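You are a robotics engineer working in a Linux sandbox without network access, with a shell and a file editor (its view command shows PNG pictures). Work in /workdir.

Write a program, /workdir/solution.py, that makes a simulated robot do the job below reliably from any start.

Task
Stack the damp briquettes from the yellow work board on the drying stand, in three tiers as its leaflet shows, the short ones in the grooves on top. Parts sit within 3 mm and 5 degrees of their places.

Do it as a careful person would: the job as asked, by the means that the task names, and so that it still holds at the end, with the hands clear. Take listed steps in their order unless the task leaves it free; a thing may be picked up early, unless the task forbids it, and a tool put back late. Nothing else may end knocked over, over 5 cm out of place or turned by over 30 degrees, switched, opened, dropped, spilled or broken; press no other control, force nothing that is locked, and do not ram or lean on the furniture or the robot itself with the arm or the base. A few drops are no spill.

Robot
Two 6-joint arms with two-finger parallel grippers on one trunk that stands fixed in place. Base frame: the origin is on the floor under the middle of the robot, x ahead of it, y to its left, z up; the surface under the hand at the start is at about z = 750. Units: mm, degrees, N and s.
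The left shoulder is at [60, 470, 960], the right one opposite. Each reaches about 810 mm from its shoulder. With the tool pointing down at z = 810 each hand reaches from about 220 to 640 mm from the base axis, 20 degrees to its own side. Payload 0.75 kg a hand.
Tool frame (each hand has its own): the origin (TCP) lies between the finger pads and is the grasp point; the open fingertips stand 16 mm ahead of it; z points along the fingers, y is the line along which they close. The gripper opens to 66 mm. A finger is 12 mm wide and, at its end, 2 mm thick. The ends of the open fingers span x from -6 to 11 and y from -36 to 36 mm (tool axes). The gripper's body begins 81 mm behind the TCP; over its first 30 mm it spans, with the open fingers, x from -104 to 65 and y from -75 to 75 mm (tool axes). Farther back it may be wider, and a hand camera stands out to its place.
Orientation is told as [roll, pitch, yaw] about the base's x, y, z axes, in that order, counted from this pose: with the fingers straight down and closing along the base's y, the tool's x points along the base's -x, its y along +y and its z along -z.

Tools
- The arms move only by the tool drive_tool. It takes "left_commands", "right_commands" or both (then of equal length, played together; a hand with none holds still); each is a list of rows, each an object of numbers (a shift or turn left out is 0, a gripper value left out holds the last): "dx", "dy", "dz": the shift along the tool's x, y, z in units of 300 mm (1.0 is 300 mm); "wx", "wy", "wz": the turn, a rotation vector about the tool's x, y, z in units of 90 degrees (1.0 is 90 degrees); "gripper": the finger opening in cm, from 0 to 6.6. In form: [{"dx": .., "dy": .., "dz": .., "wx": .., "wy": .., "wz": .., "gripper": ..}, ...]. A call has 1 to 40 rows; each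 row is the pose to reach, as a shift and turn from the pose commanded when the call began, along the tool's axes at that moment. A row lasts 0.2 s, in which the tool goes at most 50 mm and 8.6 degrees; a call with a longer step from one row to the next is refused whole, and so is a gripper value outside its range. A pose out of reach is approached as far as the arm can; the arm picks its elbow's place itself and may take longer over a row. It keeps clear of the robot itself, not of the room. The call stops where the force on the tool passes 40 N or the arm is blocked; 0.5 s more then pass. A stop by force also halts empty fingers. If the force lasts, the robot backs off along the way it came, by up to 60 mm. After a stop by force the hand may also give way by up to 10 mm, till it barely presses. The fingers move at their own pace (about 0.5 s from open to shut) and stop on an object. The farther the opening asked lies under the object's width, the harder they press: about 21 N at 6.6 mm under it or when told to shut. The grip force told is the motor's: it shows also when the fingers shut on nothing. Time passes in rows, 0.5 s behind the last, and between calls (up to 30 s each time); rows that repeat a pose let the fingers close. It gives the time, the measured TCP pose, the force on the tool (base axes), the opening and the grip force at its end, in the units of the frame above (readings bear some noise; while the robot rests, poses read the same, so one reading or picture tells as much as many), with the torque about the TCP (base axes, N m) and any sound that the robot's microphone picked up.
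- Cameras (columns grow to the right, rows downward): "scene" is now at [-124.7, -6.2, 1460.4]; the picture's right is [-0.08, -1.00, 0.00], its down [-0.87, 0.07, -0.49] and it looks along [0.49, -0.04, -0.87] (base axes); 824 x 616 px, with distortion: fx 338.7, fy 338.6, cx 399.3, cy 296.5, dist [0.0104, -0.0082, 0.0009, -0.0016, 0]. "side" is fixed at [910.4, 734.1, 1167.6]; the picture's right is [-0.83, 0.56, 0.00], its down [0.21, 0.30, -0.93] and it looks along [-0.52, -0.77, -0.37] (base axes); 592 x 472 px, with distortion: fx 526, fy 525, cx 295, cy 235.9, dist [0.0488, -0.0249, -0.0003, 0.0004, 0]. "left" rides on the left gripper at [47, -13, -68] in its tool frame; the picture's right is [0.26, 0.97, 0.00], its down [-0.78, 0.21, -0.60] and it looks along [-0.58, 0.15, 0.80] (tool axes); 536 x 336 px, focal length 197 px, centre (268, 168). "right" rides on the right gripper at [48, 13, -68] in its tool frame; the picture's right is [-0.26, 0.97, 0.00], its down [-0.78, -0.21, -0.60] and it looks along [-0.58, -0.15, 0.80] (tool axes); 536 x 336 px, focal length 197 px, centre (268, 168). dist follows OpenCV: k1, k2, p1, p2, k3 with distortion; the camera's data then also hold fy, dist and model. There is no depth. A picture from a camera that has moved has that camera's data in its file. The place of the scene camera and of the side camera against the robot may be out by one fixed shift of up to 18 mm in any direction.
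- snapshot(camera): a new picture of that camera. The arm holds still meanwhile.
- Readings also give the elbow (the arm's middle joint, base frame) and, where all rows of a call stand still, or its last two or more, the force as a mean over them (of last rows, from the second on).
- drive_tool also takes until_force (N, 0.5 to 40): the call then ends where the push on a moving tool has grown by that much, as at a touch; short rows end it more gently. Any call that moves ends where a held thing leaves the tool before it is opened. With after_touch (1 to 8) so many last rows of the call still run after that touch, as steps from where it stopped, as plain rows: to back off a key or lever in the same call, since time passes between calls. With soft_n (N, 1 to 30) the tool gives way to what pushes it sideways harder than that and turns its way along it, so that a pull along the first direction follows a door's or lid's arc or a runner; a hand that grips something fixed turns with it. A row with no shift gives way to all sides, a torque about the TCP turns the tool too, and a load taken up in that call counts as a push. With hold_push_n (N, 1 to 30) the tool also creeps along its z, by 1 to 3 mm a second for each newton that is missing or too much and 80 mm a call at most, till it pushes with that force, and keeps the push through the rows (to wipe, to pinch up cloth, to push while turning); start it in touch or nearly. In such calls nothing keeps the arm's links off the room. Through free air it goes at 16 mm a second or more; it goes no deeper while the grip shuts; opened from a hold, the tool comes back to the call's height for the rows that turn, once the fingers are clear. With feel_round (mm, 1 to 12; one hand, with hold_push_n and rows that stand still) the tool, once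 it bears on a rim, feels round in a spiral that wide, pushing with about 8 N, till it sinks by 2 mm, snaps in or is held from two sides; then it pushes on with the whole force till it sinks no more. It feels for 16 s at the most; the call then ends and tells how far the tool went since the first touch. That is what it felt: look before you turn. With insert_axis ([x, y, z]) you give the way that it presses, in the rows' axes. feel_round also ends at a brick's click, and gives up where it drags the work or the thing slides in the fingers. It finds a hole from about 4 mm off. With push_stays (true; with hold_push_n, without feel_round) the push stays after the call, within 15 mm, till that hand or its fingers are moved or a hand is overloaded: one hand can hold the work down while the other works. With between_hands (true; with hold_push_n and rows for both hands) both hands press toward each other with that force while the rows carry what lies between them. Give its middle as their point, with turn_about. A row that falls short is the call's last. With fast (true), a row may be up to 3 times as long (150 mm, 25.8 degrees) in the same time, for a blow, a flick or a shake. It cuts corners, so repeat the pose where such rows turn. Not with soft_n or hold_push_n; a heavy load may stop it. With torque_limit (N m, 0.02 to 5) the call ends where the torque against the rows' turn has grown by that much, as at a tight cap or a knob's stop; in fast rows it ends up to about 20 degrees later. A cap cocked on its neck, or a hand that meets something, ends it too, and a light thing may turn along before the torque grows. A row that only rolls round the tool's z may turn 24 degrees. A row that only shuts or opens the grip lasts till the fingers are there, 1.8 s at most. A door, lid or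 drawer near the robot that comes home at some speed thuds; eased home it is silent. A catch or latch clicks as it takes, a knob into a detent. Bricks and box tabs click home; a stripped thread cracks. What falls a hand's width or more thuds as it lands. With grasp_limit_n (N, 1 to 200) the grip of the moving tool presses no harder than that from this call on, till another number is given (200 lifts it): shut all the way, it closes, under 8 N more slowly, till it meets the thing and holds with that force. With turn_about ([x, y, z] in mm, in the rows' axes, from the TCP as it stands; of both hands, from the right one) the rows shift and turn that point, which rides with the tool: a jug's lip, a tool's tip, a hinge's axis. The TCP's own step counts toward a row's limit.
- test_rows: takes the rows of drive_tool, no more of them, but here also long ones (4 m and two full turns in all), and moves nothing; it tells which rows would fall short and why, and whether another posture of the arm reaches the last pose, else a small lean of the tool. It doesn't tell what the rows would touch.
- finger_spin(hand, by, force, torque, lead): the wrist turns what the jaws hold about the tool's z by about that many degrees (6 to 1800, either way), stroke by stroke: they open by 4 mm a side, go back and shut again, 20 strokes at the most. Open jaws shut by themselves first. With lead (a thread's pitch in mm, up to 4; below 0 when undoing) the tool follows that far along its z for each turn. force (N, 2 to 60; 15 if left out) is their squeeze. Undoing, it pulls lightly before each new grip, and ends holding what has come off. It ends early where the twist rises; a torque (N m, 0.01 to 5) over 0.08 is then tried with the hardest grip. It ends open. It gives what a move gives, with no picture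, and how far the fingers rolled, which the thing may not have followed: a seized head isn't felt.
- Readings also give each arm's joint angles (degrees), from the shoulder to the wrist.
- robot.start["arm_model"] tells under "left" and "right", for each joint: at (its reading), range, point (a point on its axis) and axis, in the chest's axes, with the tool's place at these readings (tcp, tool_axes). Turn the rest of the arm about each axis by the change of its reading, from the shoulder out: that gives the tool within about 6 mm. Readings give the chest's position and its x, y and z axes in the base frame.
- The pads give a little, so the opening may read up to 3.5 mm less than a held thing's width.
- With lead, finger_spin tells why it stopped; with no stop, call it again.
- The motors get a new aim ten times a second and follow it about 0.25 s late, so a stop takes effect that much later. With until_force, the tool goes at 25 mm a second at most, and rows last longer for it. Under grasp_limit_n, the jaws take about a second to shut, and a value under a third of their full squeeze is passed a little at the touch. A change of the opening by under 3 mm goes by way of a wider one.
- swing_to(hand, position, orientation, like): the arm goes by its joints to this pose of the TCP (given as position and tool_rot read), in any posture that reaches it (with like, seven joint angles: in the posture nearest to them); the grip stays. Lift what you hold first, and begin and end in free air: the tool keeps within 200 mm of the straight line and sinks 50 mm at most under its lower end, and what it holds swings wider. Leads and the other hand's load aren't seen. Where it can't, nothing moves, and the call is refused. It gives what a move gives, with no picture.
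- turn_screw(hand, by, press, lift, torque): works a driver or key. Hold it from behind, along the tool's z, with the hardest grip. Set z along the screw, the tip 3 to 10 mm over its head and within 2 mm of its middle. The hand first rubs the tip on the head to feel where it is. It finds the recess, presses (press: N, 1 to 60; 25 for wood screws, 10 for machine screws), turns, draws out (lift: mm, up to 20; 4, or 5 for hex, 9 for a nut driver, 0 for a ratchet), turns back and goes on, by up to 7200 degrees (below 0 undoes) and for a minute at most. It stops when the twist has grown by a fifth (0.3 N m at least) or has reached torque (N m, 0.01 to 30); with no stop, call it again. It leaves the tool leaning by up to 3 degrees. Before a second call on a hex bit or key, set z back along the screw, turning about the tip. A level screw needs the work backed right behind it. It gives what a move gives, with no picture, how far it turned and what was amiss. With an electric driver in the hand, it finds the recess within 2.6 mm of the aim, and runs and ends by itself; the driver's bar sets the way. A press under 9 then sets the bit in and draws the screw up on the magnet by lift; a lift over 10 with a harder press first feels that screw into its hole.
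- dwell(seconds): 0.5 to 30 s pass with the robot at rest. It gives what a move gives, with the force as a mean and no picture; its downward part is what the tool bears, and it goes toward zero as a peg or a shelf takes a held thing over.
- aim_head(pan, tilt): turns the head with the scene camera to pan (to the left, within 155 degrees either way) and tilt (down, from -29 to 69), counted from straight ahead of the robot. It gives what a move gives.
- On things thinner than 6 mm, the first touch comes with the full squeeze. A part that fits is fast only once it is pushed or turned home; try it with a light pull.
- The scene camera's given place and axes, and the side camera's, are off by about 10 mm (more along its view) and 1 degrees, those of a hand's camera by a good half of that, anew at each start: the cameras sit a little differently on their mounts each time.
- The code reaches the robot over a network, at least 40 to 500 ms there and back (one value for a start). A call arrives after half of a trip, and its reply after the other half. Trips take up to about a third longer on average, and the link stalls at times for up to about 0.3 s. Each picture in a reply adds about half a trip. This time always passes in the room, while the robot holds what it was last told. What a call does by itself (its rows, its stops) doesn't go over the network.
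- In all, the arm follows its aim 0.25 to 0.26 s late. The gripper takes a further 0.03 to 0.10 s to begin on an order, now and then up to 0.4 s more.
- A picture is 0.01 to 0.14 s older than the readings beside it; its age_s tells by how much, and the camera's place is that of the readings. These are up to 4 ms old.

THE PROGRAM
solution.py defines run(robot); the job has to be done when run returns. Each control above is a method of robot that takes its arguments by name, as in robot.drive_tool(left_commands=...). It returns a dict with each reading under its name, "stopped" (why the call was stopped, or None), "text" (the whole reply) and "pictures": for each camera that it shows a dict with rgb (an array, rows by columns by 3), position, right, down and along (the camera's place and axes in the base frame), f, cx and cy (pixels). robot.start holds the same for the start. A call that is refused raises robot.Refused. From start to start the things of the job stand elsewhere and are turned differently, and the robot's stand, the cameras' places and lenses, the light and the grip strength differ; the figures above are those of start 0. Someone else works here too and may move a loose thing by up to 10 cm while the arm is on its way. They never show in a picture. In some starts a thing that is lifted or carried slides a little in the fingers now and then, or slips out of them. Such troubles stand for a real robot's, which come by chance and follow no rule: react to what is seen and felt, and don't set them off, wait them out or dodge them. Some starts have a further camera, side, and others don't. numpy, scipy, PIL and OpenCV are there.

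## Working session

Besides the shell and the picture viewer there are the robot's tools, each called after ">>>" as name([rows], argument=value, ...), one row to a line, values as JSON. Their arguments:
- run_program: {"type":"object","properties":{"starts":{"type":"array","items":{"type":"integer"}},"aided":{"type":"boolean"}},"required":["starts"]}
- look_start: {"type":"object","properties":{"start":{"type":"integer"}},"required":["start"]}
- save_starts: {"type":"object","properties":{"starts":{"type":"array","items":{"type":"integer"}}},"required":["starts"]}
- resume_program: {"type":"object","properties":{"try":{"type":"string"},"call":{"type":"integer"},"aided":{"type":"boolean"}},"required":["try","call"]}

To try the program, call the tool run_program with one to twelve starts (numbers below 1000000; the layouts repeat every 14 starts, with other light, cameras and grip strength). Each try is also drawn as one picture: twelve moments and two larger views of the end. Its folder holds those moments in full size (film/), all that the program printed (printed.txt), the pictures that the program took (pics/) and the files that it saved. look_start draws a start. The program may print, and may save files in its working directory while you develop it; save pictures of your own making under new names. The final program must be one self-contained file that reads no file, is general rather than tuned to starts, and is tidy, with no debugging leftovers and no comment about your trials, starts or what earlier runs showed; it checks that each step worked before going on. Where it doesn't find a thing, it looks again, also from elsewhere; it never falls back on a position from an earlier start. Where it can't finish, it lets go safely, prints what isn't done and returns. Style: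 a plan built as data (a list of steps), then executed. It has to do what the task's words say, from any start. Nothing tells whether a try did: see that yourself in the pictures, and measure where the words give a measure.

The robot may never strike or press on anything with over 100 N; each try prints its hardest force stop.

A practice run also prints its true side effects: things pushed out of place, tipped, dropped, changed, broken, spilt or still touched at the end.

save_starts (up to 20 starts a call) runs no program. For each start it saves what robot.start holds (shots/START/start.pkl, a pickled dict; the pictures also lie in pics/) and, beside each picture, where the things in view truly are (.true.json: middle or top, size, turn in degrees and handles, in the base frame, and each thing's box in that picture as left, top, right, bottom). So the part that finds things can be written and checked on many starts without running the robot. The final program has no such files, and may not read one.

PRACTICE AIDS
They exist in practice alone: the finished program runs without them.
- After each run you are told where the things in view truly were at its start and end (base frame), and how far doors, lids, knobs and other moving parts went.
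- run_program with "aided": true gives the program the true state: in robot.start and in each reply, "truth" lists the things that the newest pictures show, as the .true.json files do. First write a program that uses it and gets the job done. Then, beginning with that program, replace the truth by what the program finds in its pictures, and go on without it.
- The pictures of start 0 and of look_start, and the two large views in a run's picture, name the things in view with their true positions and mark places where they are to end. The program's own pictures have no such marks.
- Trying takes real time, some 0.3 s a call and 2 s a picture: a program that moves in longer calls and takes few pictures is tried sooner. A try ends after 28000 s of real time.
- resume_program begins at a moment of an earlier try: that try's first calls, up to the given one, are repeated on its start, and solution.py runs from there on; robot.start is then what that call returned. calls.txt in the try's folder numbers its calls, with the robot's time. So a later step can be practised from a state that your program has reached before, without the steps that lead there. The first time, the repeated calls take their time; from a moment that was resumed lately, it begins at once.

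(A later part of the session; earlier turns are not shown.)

View /workdir/tmp/m1.png

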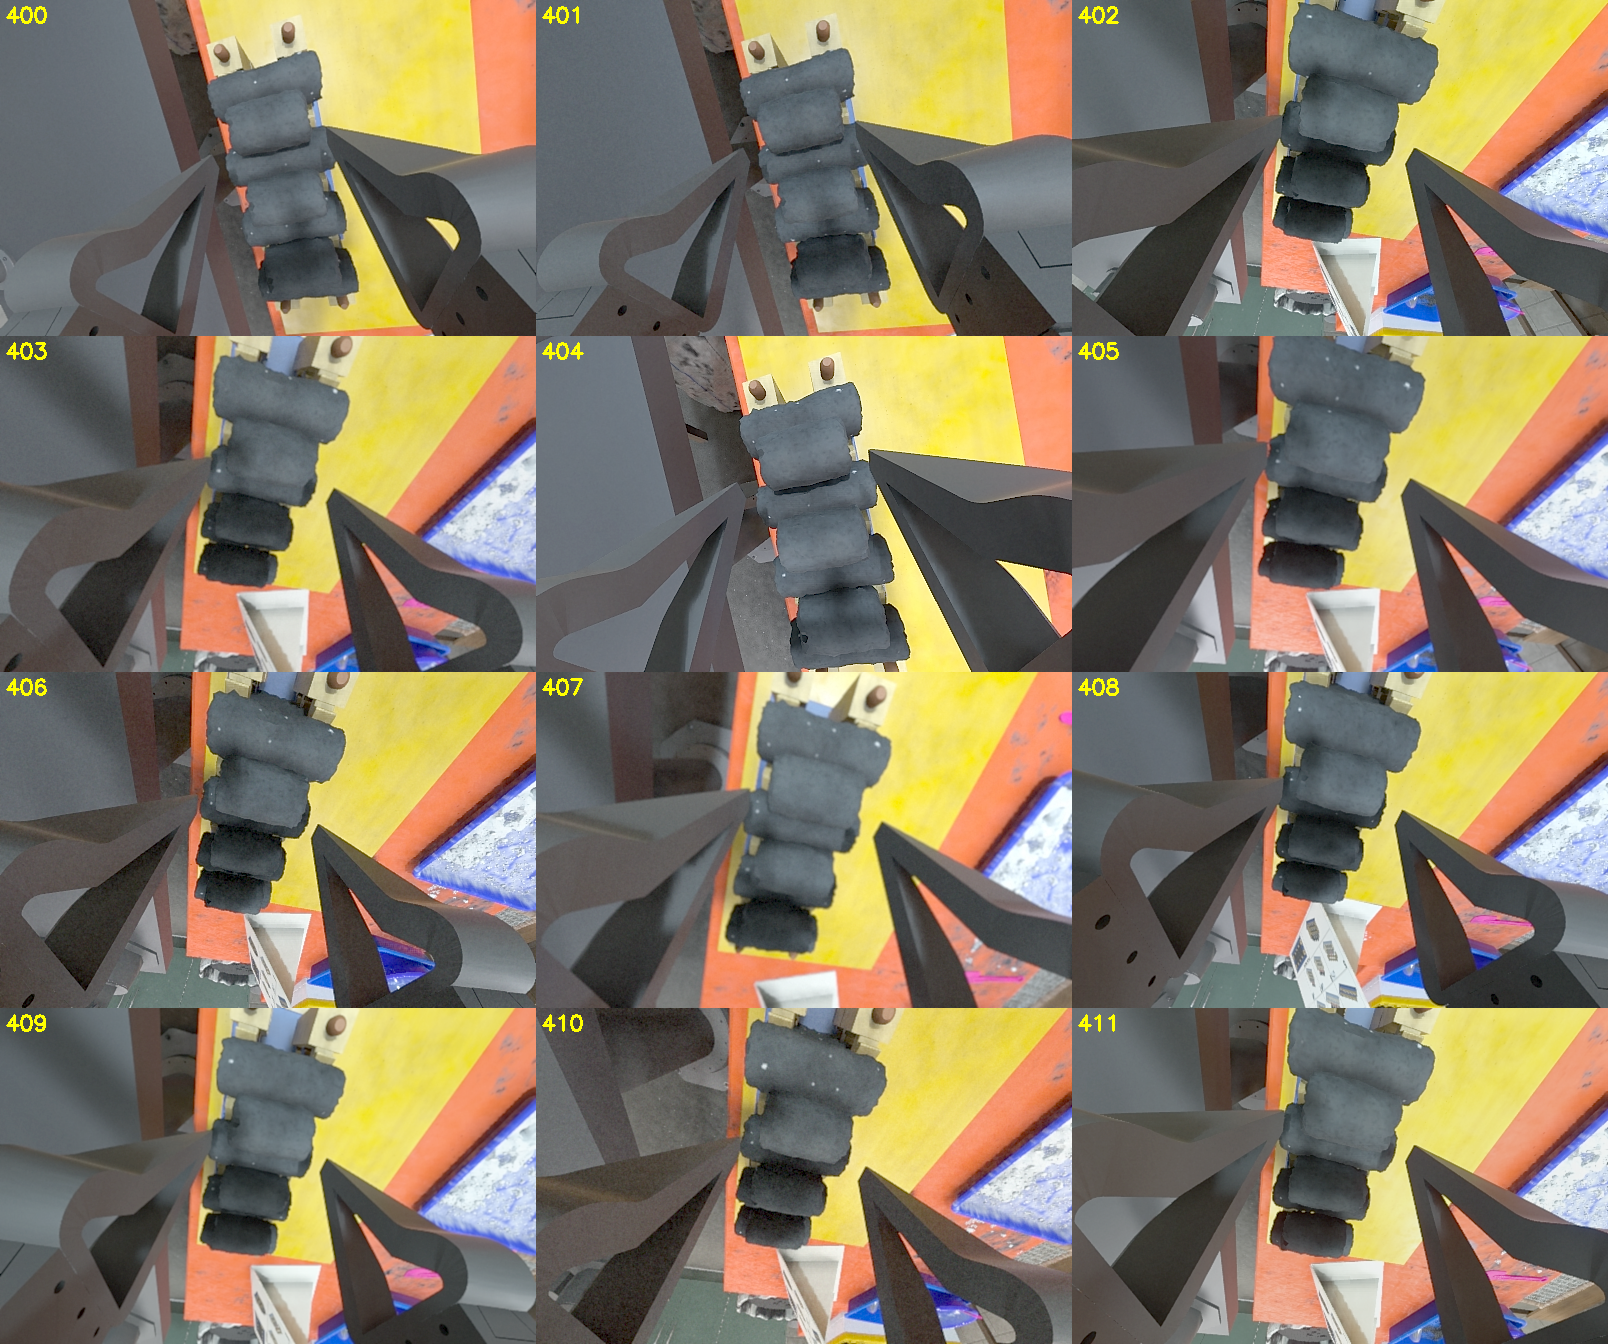

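View /workdir/runs/026_start405/film.png

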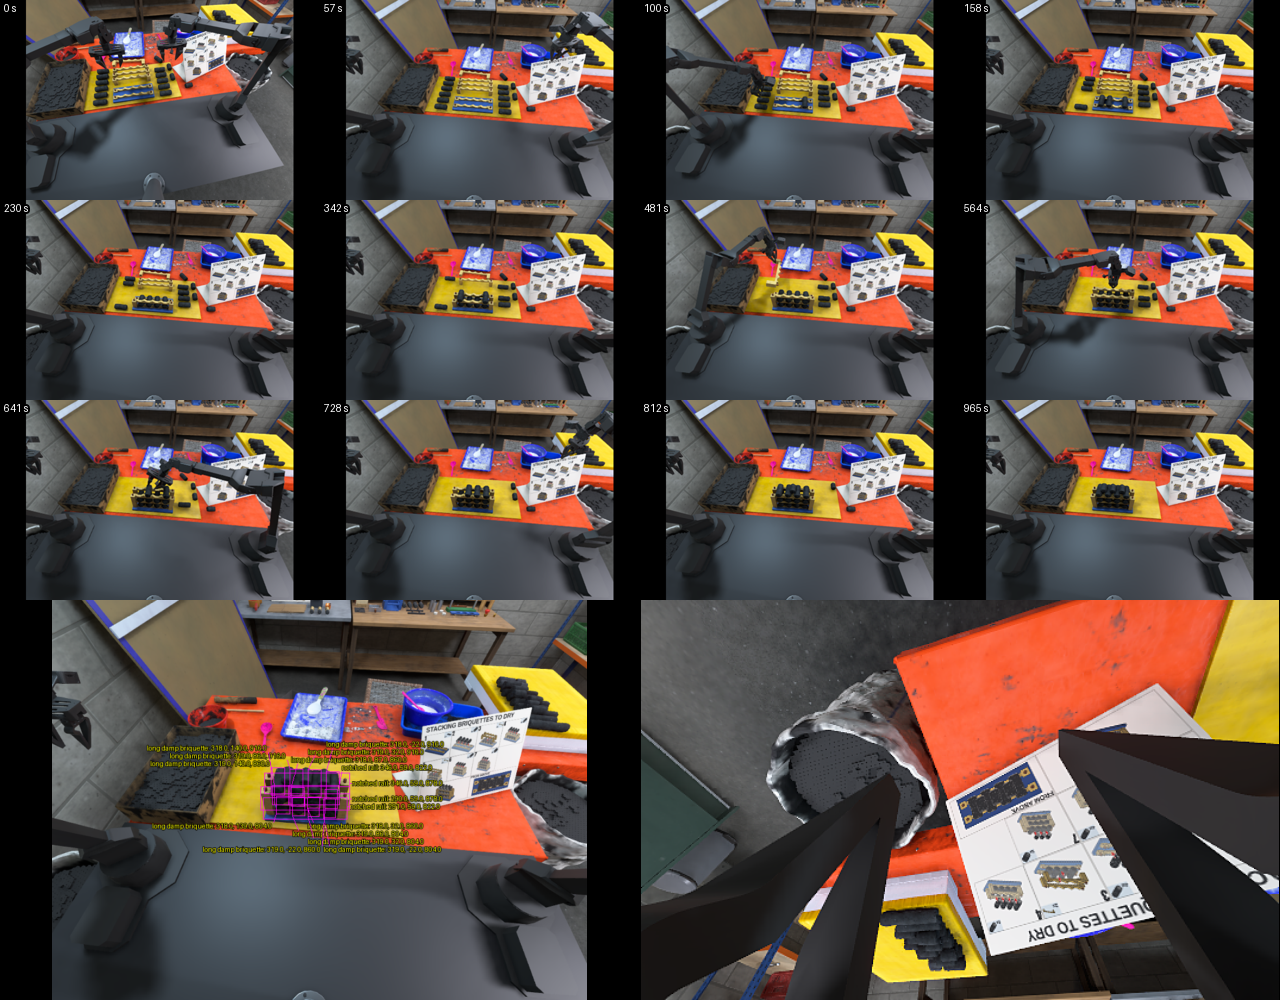

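```bash
cd /workdir; for s in 400 402 404 405 407 409; do echo "== $s"; cat runs/026_start$s/printed.txt | tail -15; done; ls tmp/*.py | head -100
```

```text
== 400
third tier: the long briquette does not sit in its place
third tier: the long briquette does not sit in its place
a long briquette has been pushed out of its place
All briquettes are stacked.
== 402
outer grooves: the fingers did not close properly on the short briquette
outer grooves: the fingers did not close properly on the short briquette
All briquettes are stacked.
== 404
outer grooves: the right arm has no free way
outer grooves: the right arm has no free way
All briquettes are stacked.
== 405
outer grooves: it is not clear how the short briquette sits in the hand
outer grooves: it is not clear how the short briquette sits in the hand
All briquettes are stacked.
== 407
third tier: the right arm has no free way
All briquettes are stacked.
== 409
second tier: the long briquette does not sit in its place
All briquettes are stacked.
tmp/aims.py
tmp/al.py
tmp/base.py
tmp/c_view_old.py
tmp/cald.py
tmp/calf.py
tmp/cl.py
tmp/devtail.py
tmp/dims.py
tmp/e30.py
tmp/e31.py
tmp/e32.py
tmp/e33.py
tmp/e34.py
tmp/e35.py
tmp/e36.py
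tmp/ed.py
tmp/ends.py
tmp/ev.py
tmp/exp1.py
tmp/fr.py
tmp/fr2.py
tmp/fr3.py
tmp/fv.py
tmp/g1.py
tmp/h1.py
tmp/h2.py
tmp/h3.py
tmp/h4.py
tmp/hook_ready.py
tmp/hook_side.py
tmp/ih.py
tmp/jb.py
tmp/kin.py
tmp/kin2.py
tmp/kin3.py
tmp/lk.py
tmp/mk.py
tmp/mont.py
tmp/obs.py
tmp/obs2.py
tmp/p1.py
tmp/p10.py
tmp/p11.py
tmp/p12.py
tmp/p2.py
tmp/p3.py
tmp/p4.py
tmp/p5.py
tmp/p6.py
tmp/p7.py
tmp/p8.py
tmp/p9.py
tmp/q1.py
tmp/q10.py
tmp/q11.py
tmp/q12.py
tmp/q13.py
tmp/q14.py
tmp/q15.py
tmp/q16.py
tmp/q17.py
tmp/q18.py
tmp/q2.py
tmp/q20.py
tmp/q21.py
tmp/q22.py
tmp/q23.py
tmp/q24.py
tmp/q25.py
tmp/q26.py
tmp/q27.py
tmp/q3.py
tmp/q30.py
tmp/q31.py
tmp/q32.py
tmp/q33.py
tmp/q34.py
tmp/q35.py
tmp/q4.py
tmp/q5.py
tmp/q6.py
tmp/q7.py
tmp/q8.py
tmp/q9.py
tmp/r1.py
tmp/rp.py
tmp/sc.py
tmp/solution_018.py
tmp/solution_021.py
tmp/solution_026.py
tmp/st1.py
tmp/st2.py
tmp/st3.py
tmp/sv.py
tmp/t1.py
tmp/t2.py
tmp/t20.py
tmp/t21.py
tmp/t22.py
```

```bash
cd /workdir; cat tmp/hook_side.py; echo ------; cat tmp/sv.py; echo ------; sed -n 1,330p solution.py
```

```text
def side_view(job, arm):
    S = job.world.stand.pose; side = 1 if arm.name == 'left' else -1
    point = apply(S, (0, 0, 180)) + Y * side * 54; cams = []
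    for az in (-12, 0, 12):
        for el in (8, 14, 20, 26, 32):
            d = turn(Z, az) @ np.array([0, -side * np.cos(np.radians(el)), -np.sin(np.radians(el))])
            r = unit(np.cross(d, Z)); A = np.array([r, np.cross(d, r), d]).T
            for dist in (150, 180, 210):
                for roll in range(0, 360, 20):
                    for off in (-30, -20, -10, 0, 10, 20, 30):
                        cams.append((pose(point - d * dist, A) @ turned(Z, roll) @ turned(X, off), el / 8 + abs(az) / 10 + (dist - 150) / 30 + abs(off) / 20))
    tools = np.array([c for c, _ in cams]) @ inverse(arm.mount); joints = arm.calibration.solve(tools)
    cost = strain(arm, joints) + np.array([k for _, k in cams])
    ok = np.isfinite(cost); cost[np.flatnonzero(ok)[clearance(arm, joints[ok], OPEN, job.world.bodies) < 24]] = np.inf
    if not np.isfinite(cost.min()): raise Trouble('no side view')
    return joints[cost.argmin()]
def HOOK(rec):
    _run(rec); job = DEV['job']; S = job.world.stand.pose
    if job.to_do(): return
    for arm in job.arms:
        try:
            job.go(arm, side_view(job, arm), OPEN); job.look(arm, (10, 5, 4))
            note('SIDE', arm.name, ' ; '.join('%s %.1fd %.0f/%.0f' % (f1((inverse(S) @ p.pose - p.place)[:3, 3]), misfit(p, S @ p.place)[2], 100 * p.support, p.seen) for p in job.world.parts if p.shape is SHORT))
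        except Trouble as t: note('SIDE', t)
        try: job.park(arm)
        except Trouble as t: note('SIDE', t)
------
import pickle, time, json
from PIL import Image
for m in ('a_geom','b_shapes','c_view','c2_search','d_arm','e_world','f_plan'): exec(open(f'/workdir/src/{m}.py').read())
np.set_printoptions(linewidth=200,suppress=True,precision=2)
def survey_pic(st):
    if st in (2,4,7,8,13):
        return [r for t,r,c in pickle.load(open(f'/workdir/runs/005_start{st}/log.pkl','rb')) if t.startswith('snap scene')][0]['pictures']['scene']
    return [r for t,h,c,r in pickle.load(open(f'/workdir/runs/006_start{st}/log.pkl','rb'))[1] if t=='survey'][0]['pictures']['scene']
def tile(ims,cols,out):
    h=max(i.shape[0] for i in ims);w=max(i.shape[1] for i in ims)
    M=np.zeros((h*((len(ims)+cols-1)//cols),w*cols,3),np.uint8)
    for k,i in enumerate(ims): M[k//cols*h:k//cols*h+i.shape[0],k%cols*w:k%cols*w+i.shape[1]]=i
    Image.fromarray(M).save('/workdir/tmp/'+out)
def truth(st):
    T={}
    for c in ['scene','left','right','side']:
        for t in json.load(open(f'/workdir/shots/{st}/pics/000_{c}.true.json'))['things']: T[(t['name'],tuple(t['centre']))]=t
    r0=min(k[1] for k in T if 'rail' in k[0])
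    return (r0[0]-104,r0[1]),[(n,np.array(c),t['yaw']) for (n,c),t in sorted(T.items())]
def draw(view,bodies,wanted,k=2,crop=None):
    im=cv2.resize(np.clip(view.rgb,0,255).astype(np.uint8),None,fx=k,fy=k,interpolation=cv2.INTER_CUBIC)
    e=visible_edges(view,bodies,wanted,pitch=3)
    for p,s,b in zip(e.pixel,e.sides,e.body):
        q=(p+.5)*k-.5
        cv2.circle(im,(int(q[0]*8),int(q[1]*8)),7,((0,255,255) if bodies[b].shape is SHORT else (0,255,0)) if s[0]!=s[1] else (255,0,255),-1,cv2.LINE_AA,3)
    if crop: im=im[int(crop[1]*k):int(crop[3]*k),int(crop[0]*k):int(crop[2]*k)]
    return im
def true_bodies(st):
    (sx,sy),T=truth(st)
    B=[Body(STAND,pose((sx,sy,759),turn(Z,-90))),Body(BOARD,pose((sx+95,sy,759))),Body(TABLE,pose((sx-160,sy,750)))]
    for n,c,yaw in T:
        if 'rail' in n:
            if c[2]>770: B.append(Body(RAIL,pose(c-(0,0,35),turn(Z,yaw))))
            else: B.append(Body(RAIL,pose(c,turn(Z,yaw))@pose(axes=turn(X,-90))@pose((0,0,-35))))
        else: B.append(Body(LONG,pose(c+(0,0,.5),turn(Z,yaw))))
    return B
------
"""Stacks damp briquettes on a drying stand: three tiers of long ones on notched rails, and short ones on top.

PLAN lists the steps. For each part, the scene camera tells roughly what lies where; a planner picks the hand, the grip
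and any stopovers on the board; and the hand's own camera guides the taking and the placing, and checks the result.
"""
import contextlib
import itertools
from collections import namedtuple

import cv2
import numpy as np
from scipy.spatial.transform import Rotation


class Trouble(Exception):
    """Something did not work out."""


class Slid(Trouble):
    """A held part may have slid in the fingers, so that the rest of its way has to be planned anew."""


# ---------------------------------------------------------------- poses (4 x 4, or arrays of them; mm and degrees)

X, Y, Z = np.eye(3)
DOWN = np.diag([-1.0, 1.0, -1.0])     # the tool's axes with the fingers straight down


def pose(position=(0, 0, 0), axes=np.eye(3)):
    position = np.asarray(position, float)
    T = np.zeros(np.broadcast_shapes(position.shape[:-1], axes.shape[:-2]) + (4, 4))
    T[..., :3, :3], T[..., :3, 3], T[..., 3, 3] = axes, position, 1
    return T


def turn(axis, degrees):
    vector = np.asarray(axis, float) * np.asarray(degrees, float)[..., None]
    return Rotation.from_rotvec(vector.reshape(-1, 3), degrees=True).as_matrix().reshape(*vector.shape, 3)


def turned(axis, degrees):
    return pose(axes=turn(axis, degrees))


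def turn_of(axes):
    """The rotation vector of a rotation matrix, in degrees."""
    return Rotation.from_matrix(axes.reshape(-1, 3, 3)).as_rotvec(degrees=True).reshape(axes.shape[:-1])


def inverse(T):
    return np.linalg.inv(T)


def apply(T, points):
    shift = T[:3, 3] if T.ndim == 2 else T[..., None, :3, 3]
    return np.asarray(points, float) @ np.swapaxes(T[..., :3, :3], -1, -2) + shift


def shifted(T, by):
    return pose(T[..., :3, 3] + by, T[..., :3, :3])


def step_pose(step):
    """The pose of a step: a shift in mm and a rotation vector in degrees."""
    return pose(step[..., :3], turn(step[..., 3:], 1))


def step_of(T):
    return np.concatenate([T[..., :3, 3], turn_of(T[..., :3, :3])], -1)


def step_between(A, B):
    """The step from pose A to pose B, along the world's axes."""
    return step_of(pose(B[..., :3, 3] - A[..., :3, 3], B[..., :3, :3] @ np.swapaxes(A[..., :3, :3], -1, -2)))


def unit(v):
    return v / (np.linalg.norm(v, axis=-1, keepdims=True) + 1e-12)


def size(v):
    return float(np.linalg.norm(v))


def heading(T):
    """The direction of a pose's x axis seen from above, in degrees."""
    return float(np.degrees(np.arctan2(T[1, 0], T[0, 0])))


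def levelled(T):
    """The pose rolled about its x axis till its y axis is level."""
    across = unit(np.cross(Z, T[:3, 0]))
    return pose(T[:3, 3], np.c_[T[:3, 0], across, np.cross(T[:3, 0], across)])


# ---------------------------------------------------------------- shapes

NOTHING, WOOD, PEG, BLUE, COAL, YELLOW, ORANGE, FINGER, WHITE = range(9)


class Solid:
    """A convex piece, lofted through rings of corners, with points along its edges."""

    def __init__(self, rings, material, smooth=False, spacing=2.5):
        rings = np.asarray(rings, float)
        levels, n = rings.shape[:2]
        self.material, self.corners = material, rings.reshape(-1, 3)
        middle = self.corners.mean(0)

        def plane(face):
            centre = face.mean(0)
            normal = unit(np.cross(face - centre, np.roll(face, -1, 0) - centre).sum(0))
            normal *= np.sign(normal @ (centre - middle))
            return np.r_[normal, normal @ centre]

        caps = [plane(rings[0]), plane(rings[-1])]
        sides = [[plane(np.array([rings[k, i - 1], rings[k, i], rings[k + 1, i], rings[k + 1, i - 1]]))
                  for i in range(n)] for k in range(levels - 1)]
        self.planes = np.array(caps + sum(sides, []))
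        bands = [[caps[0]] * n] + sides + [[caps[1]] * n]
        edges = [(rings[k, i - 1], rings[k, i], bands[k][i], bands[k + 1][i])
                 for k in range(levels) for i in range(n)]
        edges += [(rings[k, i], rings[k + 1, i], sides[k][i], sides[k][(i + 1) % n])
                  for k in range(levels - 1) for i in range(n)]
        rows = []
        for a, b, left, right in edges:
            count = max(1, int(size(b - a) / spacing + 0.37))
            rows += [np.r_[a + (b - a) * (j + 0.5) / count, unit(b - a), left[:3], right[:3], smooth]
                     for j in range(count)]
        self.edges = np.array(rows)

    def hit(self, origin, rays):
        """How far along each ray the piece begins (inf for a miss), and on which face."""
        toward = rays @ self.planes[:, :3].T
        reach = (self.planes[:, 3] - self.planes[:, :3] @ origin) / np.where(toward == 0, 1e-12, toward)
        entries = np.where(toward < 0, reach, -np.inf)
        face, enter = entries.argmax(1), entries.max(1)
        leave = np.where(toward >= 0, reach, np.inf).min(1)
        return np.where((enter < leave) & (enter > 0), enter, np.inf), face

    def distance(self, points):
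        """A lower bound of each point's distance from the piece, below zero inside it."""
        return (points @ self.planes[:, :3].T - self.planes[:, 3]).max(1)


def box(low, high, material, spacing=2.5):
    (a, b, c), (d, e, f) = low, high
    return Solid([[(a, b, z), (d, b, z), (d, e, z), (a, e, z)] for z in (c, f)], material, spacing=spacing)


def lathe(profile, material, place, n):
    """A round piece about the z axis of place, from (height, radius) pairs."""
    angles = (np.arange(n) + 0.5) * 2 * np.pi / n
    rings = [apply(place, np.c_[r * np.cos(angles), r * np.sin(angles), np.full(n, z)]) for z, r in profile]
    return Solid(rings, material, smooth=True)


class Shape:
    def __init__(self, name, solids):
        self.name, self.solids = name, solids
        self.edges = np.vstack([s.edges for s in solids])
        self.corners = np.vstack([s.corners for s in solids])
        self.hull = box(self.corners.min(0) - 0.1, self.corners.max(0) + 0.1, NOTHING, spacing=1e4)
        self.probes = self.edges[::1 + len(self.edges) // 150, :3]


class Body:
    """A shape at a pose. Slack is how far a fit may move it: mm along its own axes, degrees about its pivot."""

    def __init__(self, shape, T, place=None):
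        self.shape, self.pose, self.slack, self.pivot = shape, T, None, pose()
        self.support, self.seen = 0.0, 0
        self.place = place     # for a stacked part, its place on the stand
        self.twins = []        # other poses in which it would look much the same from afar

    @property
    def at(self):
        return self.pose[:3, 3]


def gaps(points, bodies, radii=0.0, enough=40.0):
    """How far each ball is from the nearest of these bodies, up to enough."""
    nearest, radii = np.full(len(points), enough), np.broadcast_to(radii, len(points))
    for body in bodies:
        local = (points - body.at) @ body.pose[:3, :3]
        near = np.flatnonzero(body.shape.hull.distance(local) - radii < nearest)
        for solid in body.shape.solids if len(near) else ():
            nearest[near] = np.minimum(nearest[near], solid.distance(local[near]) - radii[near])
    return nearest


# ---------------------------------------------------------------- the things of the job (mm)
# A part's x axis runs along its length. A briquette's origin is its middle, a rail's is level with its feet.

TABLE_TOP, BOARD_TOP = 750.0, 759.0     # these two heights define the program's world frame
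BOARD_HALF = np.array([174.5, 329.5])
RADIUS, NOTCH_PITCH, RAIL_GAP, FIRST_TIER, TIER, PEG_AT = 17.5, 54.0, 56.0, 28.0, 56.0, 121.0


def rail_solids(y, foot, under, top):
    """Two legs with pegs, and between them a beam with teeth."""
    solids = [box((-108, y - 7, under), (108, y + 7, top), WOOD)]
    teeth = [((x - 18.8, 0), (x + 18.8, 0), (x, 13.8)) for x in (-NOTCH_PITCH, 0, NOTCH_PITCH)]
    for end in (-1, 1):
        x = end * PEG_AT
        solids += [box((x - 13, y - 13, foot), (x + 13, y + 13, top), WOOD),
                   lathe([(0, 5.3), (11.6, 5.3), (14.9, 3.1)], PEG, pose((x, y, top)), 12)]
        teeth.append(((end * 89, 0), (end * 104.4, 0), (end * 104.4, 10.9)))
    return solids + [Solid([[(x, y + face, top + z) for x, z in tooth] for face in (-7, 7)], WOOD) for tooth in teeth]


def briquette(name, half):
    profile = [(-half, 15), (5.1 - half, 18.2), (half - 5.1, 18.2), (half, 15)]
    return Shape(name, [lathe(profile, COAL, turned(Y, 90), 20)])


def finger(side):
    """A finger in the tool's axes, with its pad at y = 0. Only its first piece is exact."""
    def ring(z, back, front, inner, outer):
        return [(front, side * inner, z), (back, side * inner, z), (back, side * outer, z), (front, side * outer, z)]

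    tip, waist = ring(16, -1.1, 8.7, -0.1, 1.4), ring(-14, -12.2, 14.8, 3, 14.3)
    knee, root = ring(-38, -23, 22, 6, 30), ring(-81, -42, 22, 11, 62)
    return Shape("finger", [Solid([tip, waist], FINGER, spacing=1), Solid([waist, knee], FINGER, spacing=1e3),
                            Solid([knee, root], FINGER, spacing=1e3)])


LONG, SHORT = briquette("long briquette", 41.4), briquette("short briquette", 25.8)
RAIL = Shape("rail", rail_solids(0, 0, 45, TIER))
STAND = Shape("stand", [box((-139, -57, 0), (139, 57, 17), BLUE)]
              + rail_solids(-RAIL_GAP / 2, 17, 17, FIRST_TIER) + rail_solids(RAIL_GAP / 2, 17, 17, FIRST_TIER))
BOARD = Shape("board", [box((*-BOARD_HALF, TABLE_TOP - BOARD_TOP), (*BOARD_HALF, 0), YELLOW, spacing=5)])
TABLE = Shape("table", [box((0, -900, -300), (1000, 900, 0), ORANGE, spacing=1e4)])
LEAFLET = Shape("leaflet", [box((0, -214, 0), (191, 214, 4), NOTHING, spacing=1e4),
                            Solid([[(0, y, 0), (25, y, 0), (158, y, 268), (151, y, 268)] for y in (-214, 214)],
                                  NOTHING, spacing=1e4)])
BIN = Shape("bin", [box((-220, -160, 0), (240, 160, 100), NOTHING, spacing=1e4)])
PLATFORM = Shape("robot's platform", [box((-400, -700, 700), (170, 700, 850), NOTHING, spacing=1e4)])
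FINGERS = {side: finger(side) for side in (-1, 1)}


# ---------------------------------------------------------------- pictures, and fitting shapes to them

TINT = np.array([(0, 0), (0.05, 0.13), (0.19, 0.12), (-0.11, -0.20), (-0.02, -0.01),    # each material's
                 (0.07, 0.28), (0.40, 0.11), (0.02, 0.0)])                              # (r - g, g - b) / brightness


def tint_of(rgb):
    total = rgb.sum(-1, keepdims=True) + 25
    return (rgb[..., :2] - rgb[..., 1:]) / total


class View:
    """A picture without distortion, and the pose of its camera (x right, y down, z ahead)."""

    def __init__(self, picture):
        rgb = np.asarray(picture["rgb"], np.float32)
        self.f = np.array([picture["f"], picture.get("fy", picture["f"])], float)
        self.centre = np.array([picture["cx"], picture["cy"]], float) - 0.5
        if picture.get("dist") is not None:
            K = np.array([[self.f[0], 0, self.centre[0]], [0, self.f[1], self.centre[1]], [0, 0, 1]])
            rgb = cv2.undistort(rgb, K, np.asarray(picture["dist"], float))
        self.rgb = cv2.GaussianBlur(rgb, (0, 0), 0.7)
        self.limits, self.white = np.array(rgb.shape[1::-1]) - 1, np.percentile(self.rgb.max(-1), 90)
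        axes = Rotation.from_matrix(np.array([picture[k] for k in ("right", "down", "along")]).T)
        self.pose = pose(picture["position"], axes.as_matrix())

    def project(self, points):
        local = apply(inverse(self.pose), points)
        return local[..., :2] / np.maximum(local[..., 2:], 1.0) * self.f + self.centre

    def rays(self, pixels):
        flat = (np.asarray(pixels, float) - self.centre) / self.f
        return unit(np.c_[flat, np.ones(len(flat))]) @ self.pose[:3, :3].T

    def shows(self, pixels, border=0):
        return ((pixels >= border) & (pixels <= self.limits - border)).all(-1)

    def sample(self, image, pixels):
        if not pixels.size:
            return np.zeros(pixels.shape[:-1] + image.shape[2:])
        pixels = pixels.astype(np.float32)
        return cv2.remap(image, pixels[..., 0], pixels[..., 1], cv2.INTER_LINEAR, borderMode=cv2.BORDER_REPLICATE)

    def onto(self, pixels, height):
        """The points at that height which show at these pixels."""
        rays = self.rays(pixels)
        return self.pose[:3, 3] + rays * (height - self.pose[2, 3]) / rays[:, 2:]

    def likeness(self, material):
        """For each pixel, from -1 to 1: does it show this material? WHITE and COAL differ in brightness."""
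        tint, light = tint_of(self.rgb), self.rgb.max(-1) / self.white
        rivals = {BLUE, YELLOW, ORANGE} if material == COAL else {BLUE, YELLOW, ORANGE, WOOD, COAL}
        own = COAL if material == WHITE else material
        gaps = [np.linalg.norm(tint - TINT[m], axis=-1) for m in [own] + list(rivals - {own})]
        like = np.clip((np.min(gaps[1:], axis=0) - gaps[0]) / 0.04 + (material == COAL) * 0.8, -1, 1)
        if own == COAL:
            like = np.minimum(like, np.clip((light - 0.5) * (12 if material == WHITE else -12), -1, 1))
        return like.astype(np.float32)

    def outline(self, shape, place, border=4):
        """The patch of pixels that a shape would cover, and the column and row where the patch begins."""
        pieces = [np.clip(self.project(apply(place, s.corners)), -600, 1400) for s in shape.solids]
        low = np.floor(np.vstack(pieces).min(0)).astype(int) - border
        patch = np.zeros(np.ceil(np.vstack(pieces).max(0) - low).astype(int)[::-1] + border + 1, np.uint8)
        for corners in pieces:
            cv2.fillConvexPoly(patch, cv2.convexHull(np.round((corners - low) * 8).astype(np.int32)), 1, shift=3)
        return cv2.erode(patch, np.ones((2, 2), np.uint8)), low

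    def cast(self, bodies, pixels):
        """What the bodies would show at these pixels: distance, material, face normal, body number."""
        rays, n = self.rays(pixels), len(pixels)
        distance, material = np.full(n, np.inf), np.zeros(n, int)
        normal, owner = np.zeros((n, 3)), np.full(n, -1)
        for number, body in enumerate(bodies):
            axes = body.pose[:3, :3]
            origin, local = (self.pose[:3, 3] - body.at) @ axes, rays @ axes
            hull = body.shape.hull
            near = np.arange(n)
            if hull.distance(origin[None])[0] > 0:
                near = np.flatnonzero(hull.hit(origin, local)[0] < distance)
            for solid in body.shape.solids if len(near) else ():
                reach, face = solid.hit(origin, local[near])
                first = reach < distance[near]
                i = near[first]
                distance[i], material[i], owner[i] = reach[first], solid.material, number
                normal[i] = solid.planes[face[first], :3] @ axes.T
        return distance, material, normal, owner
```

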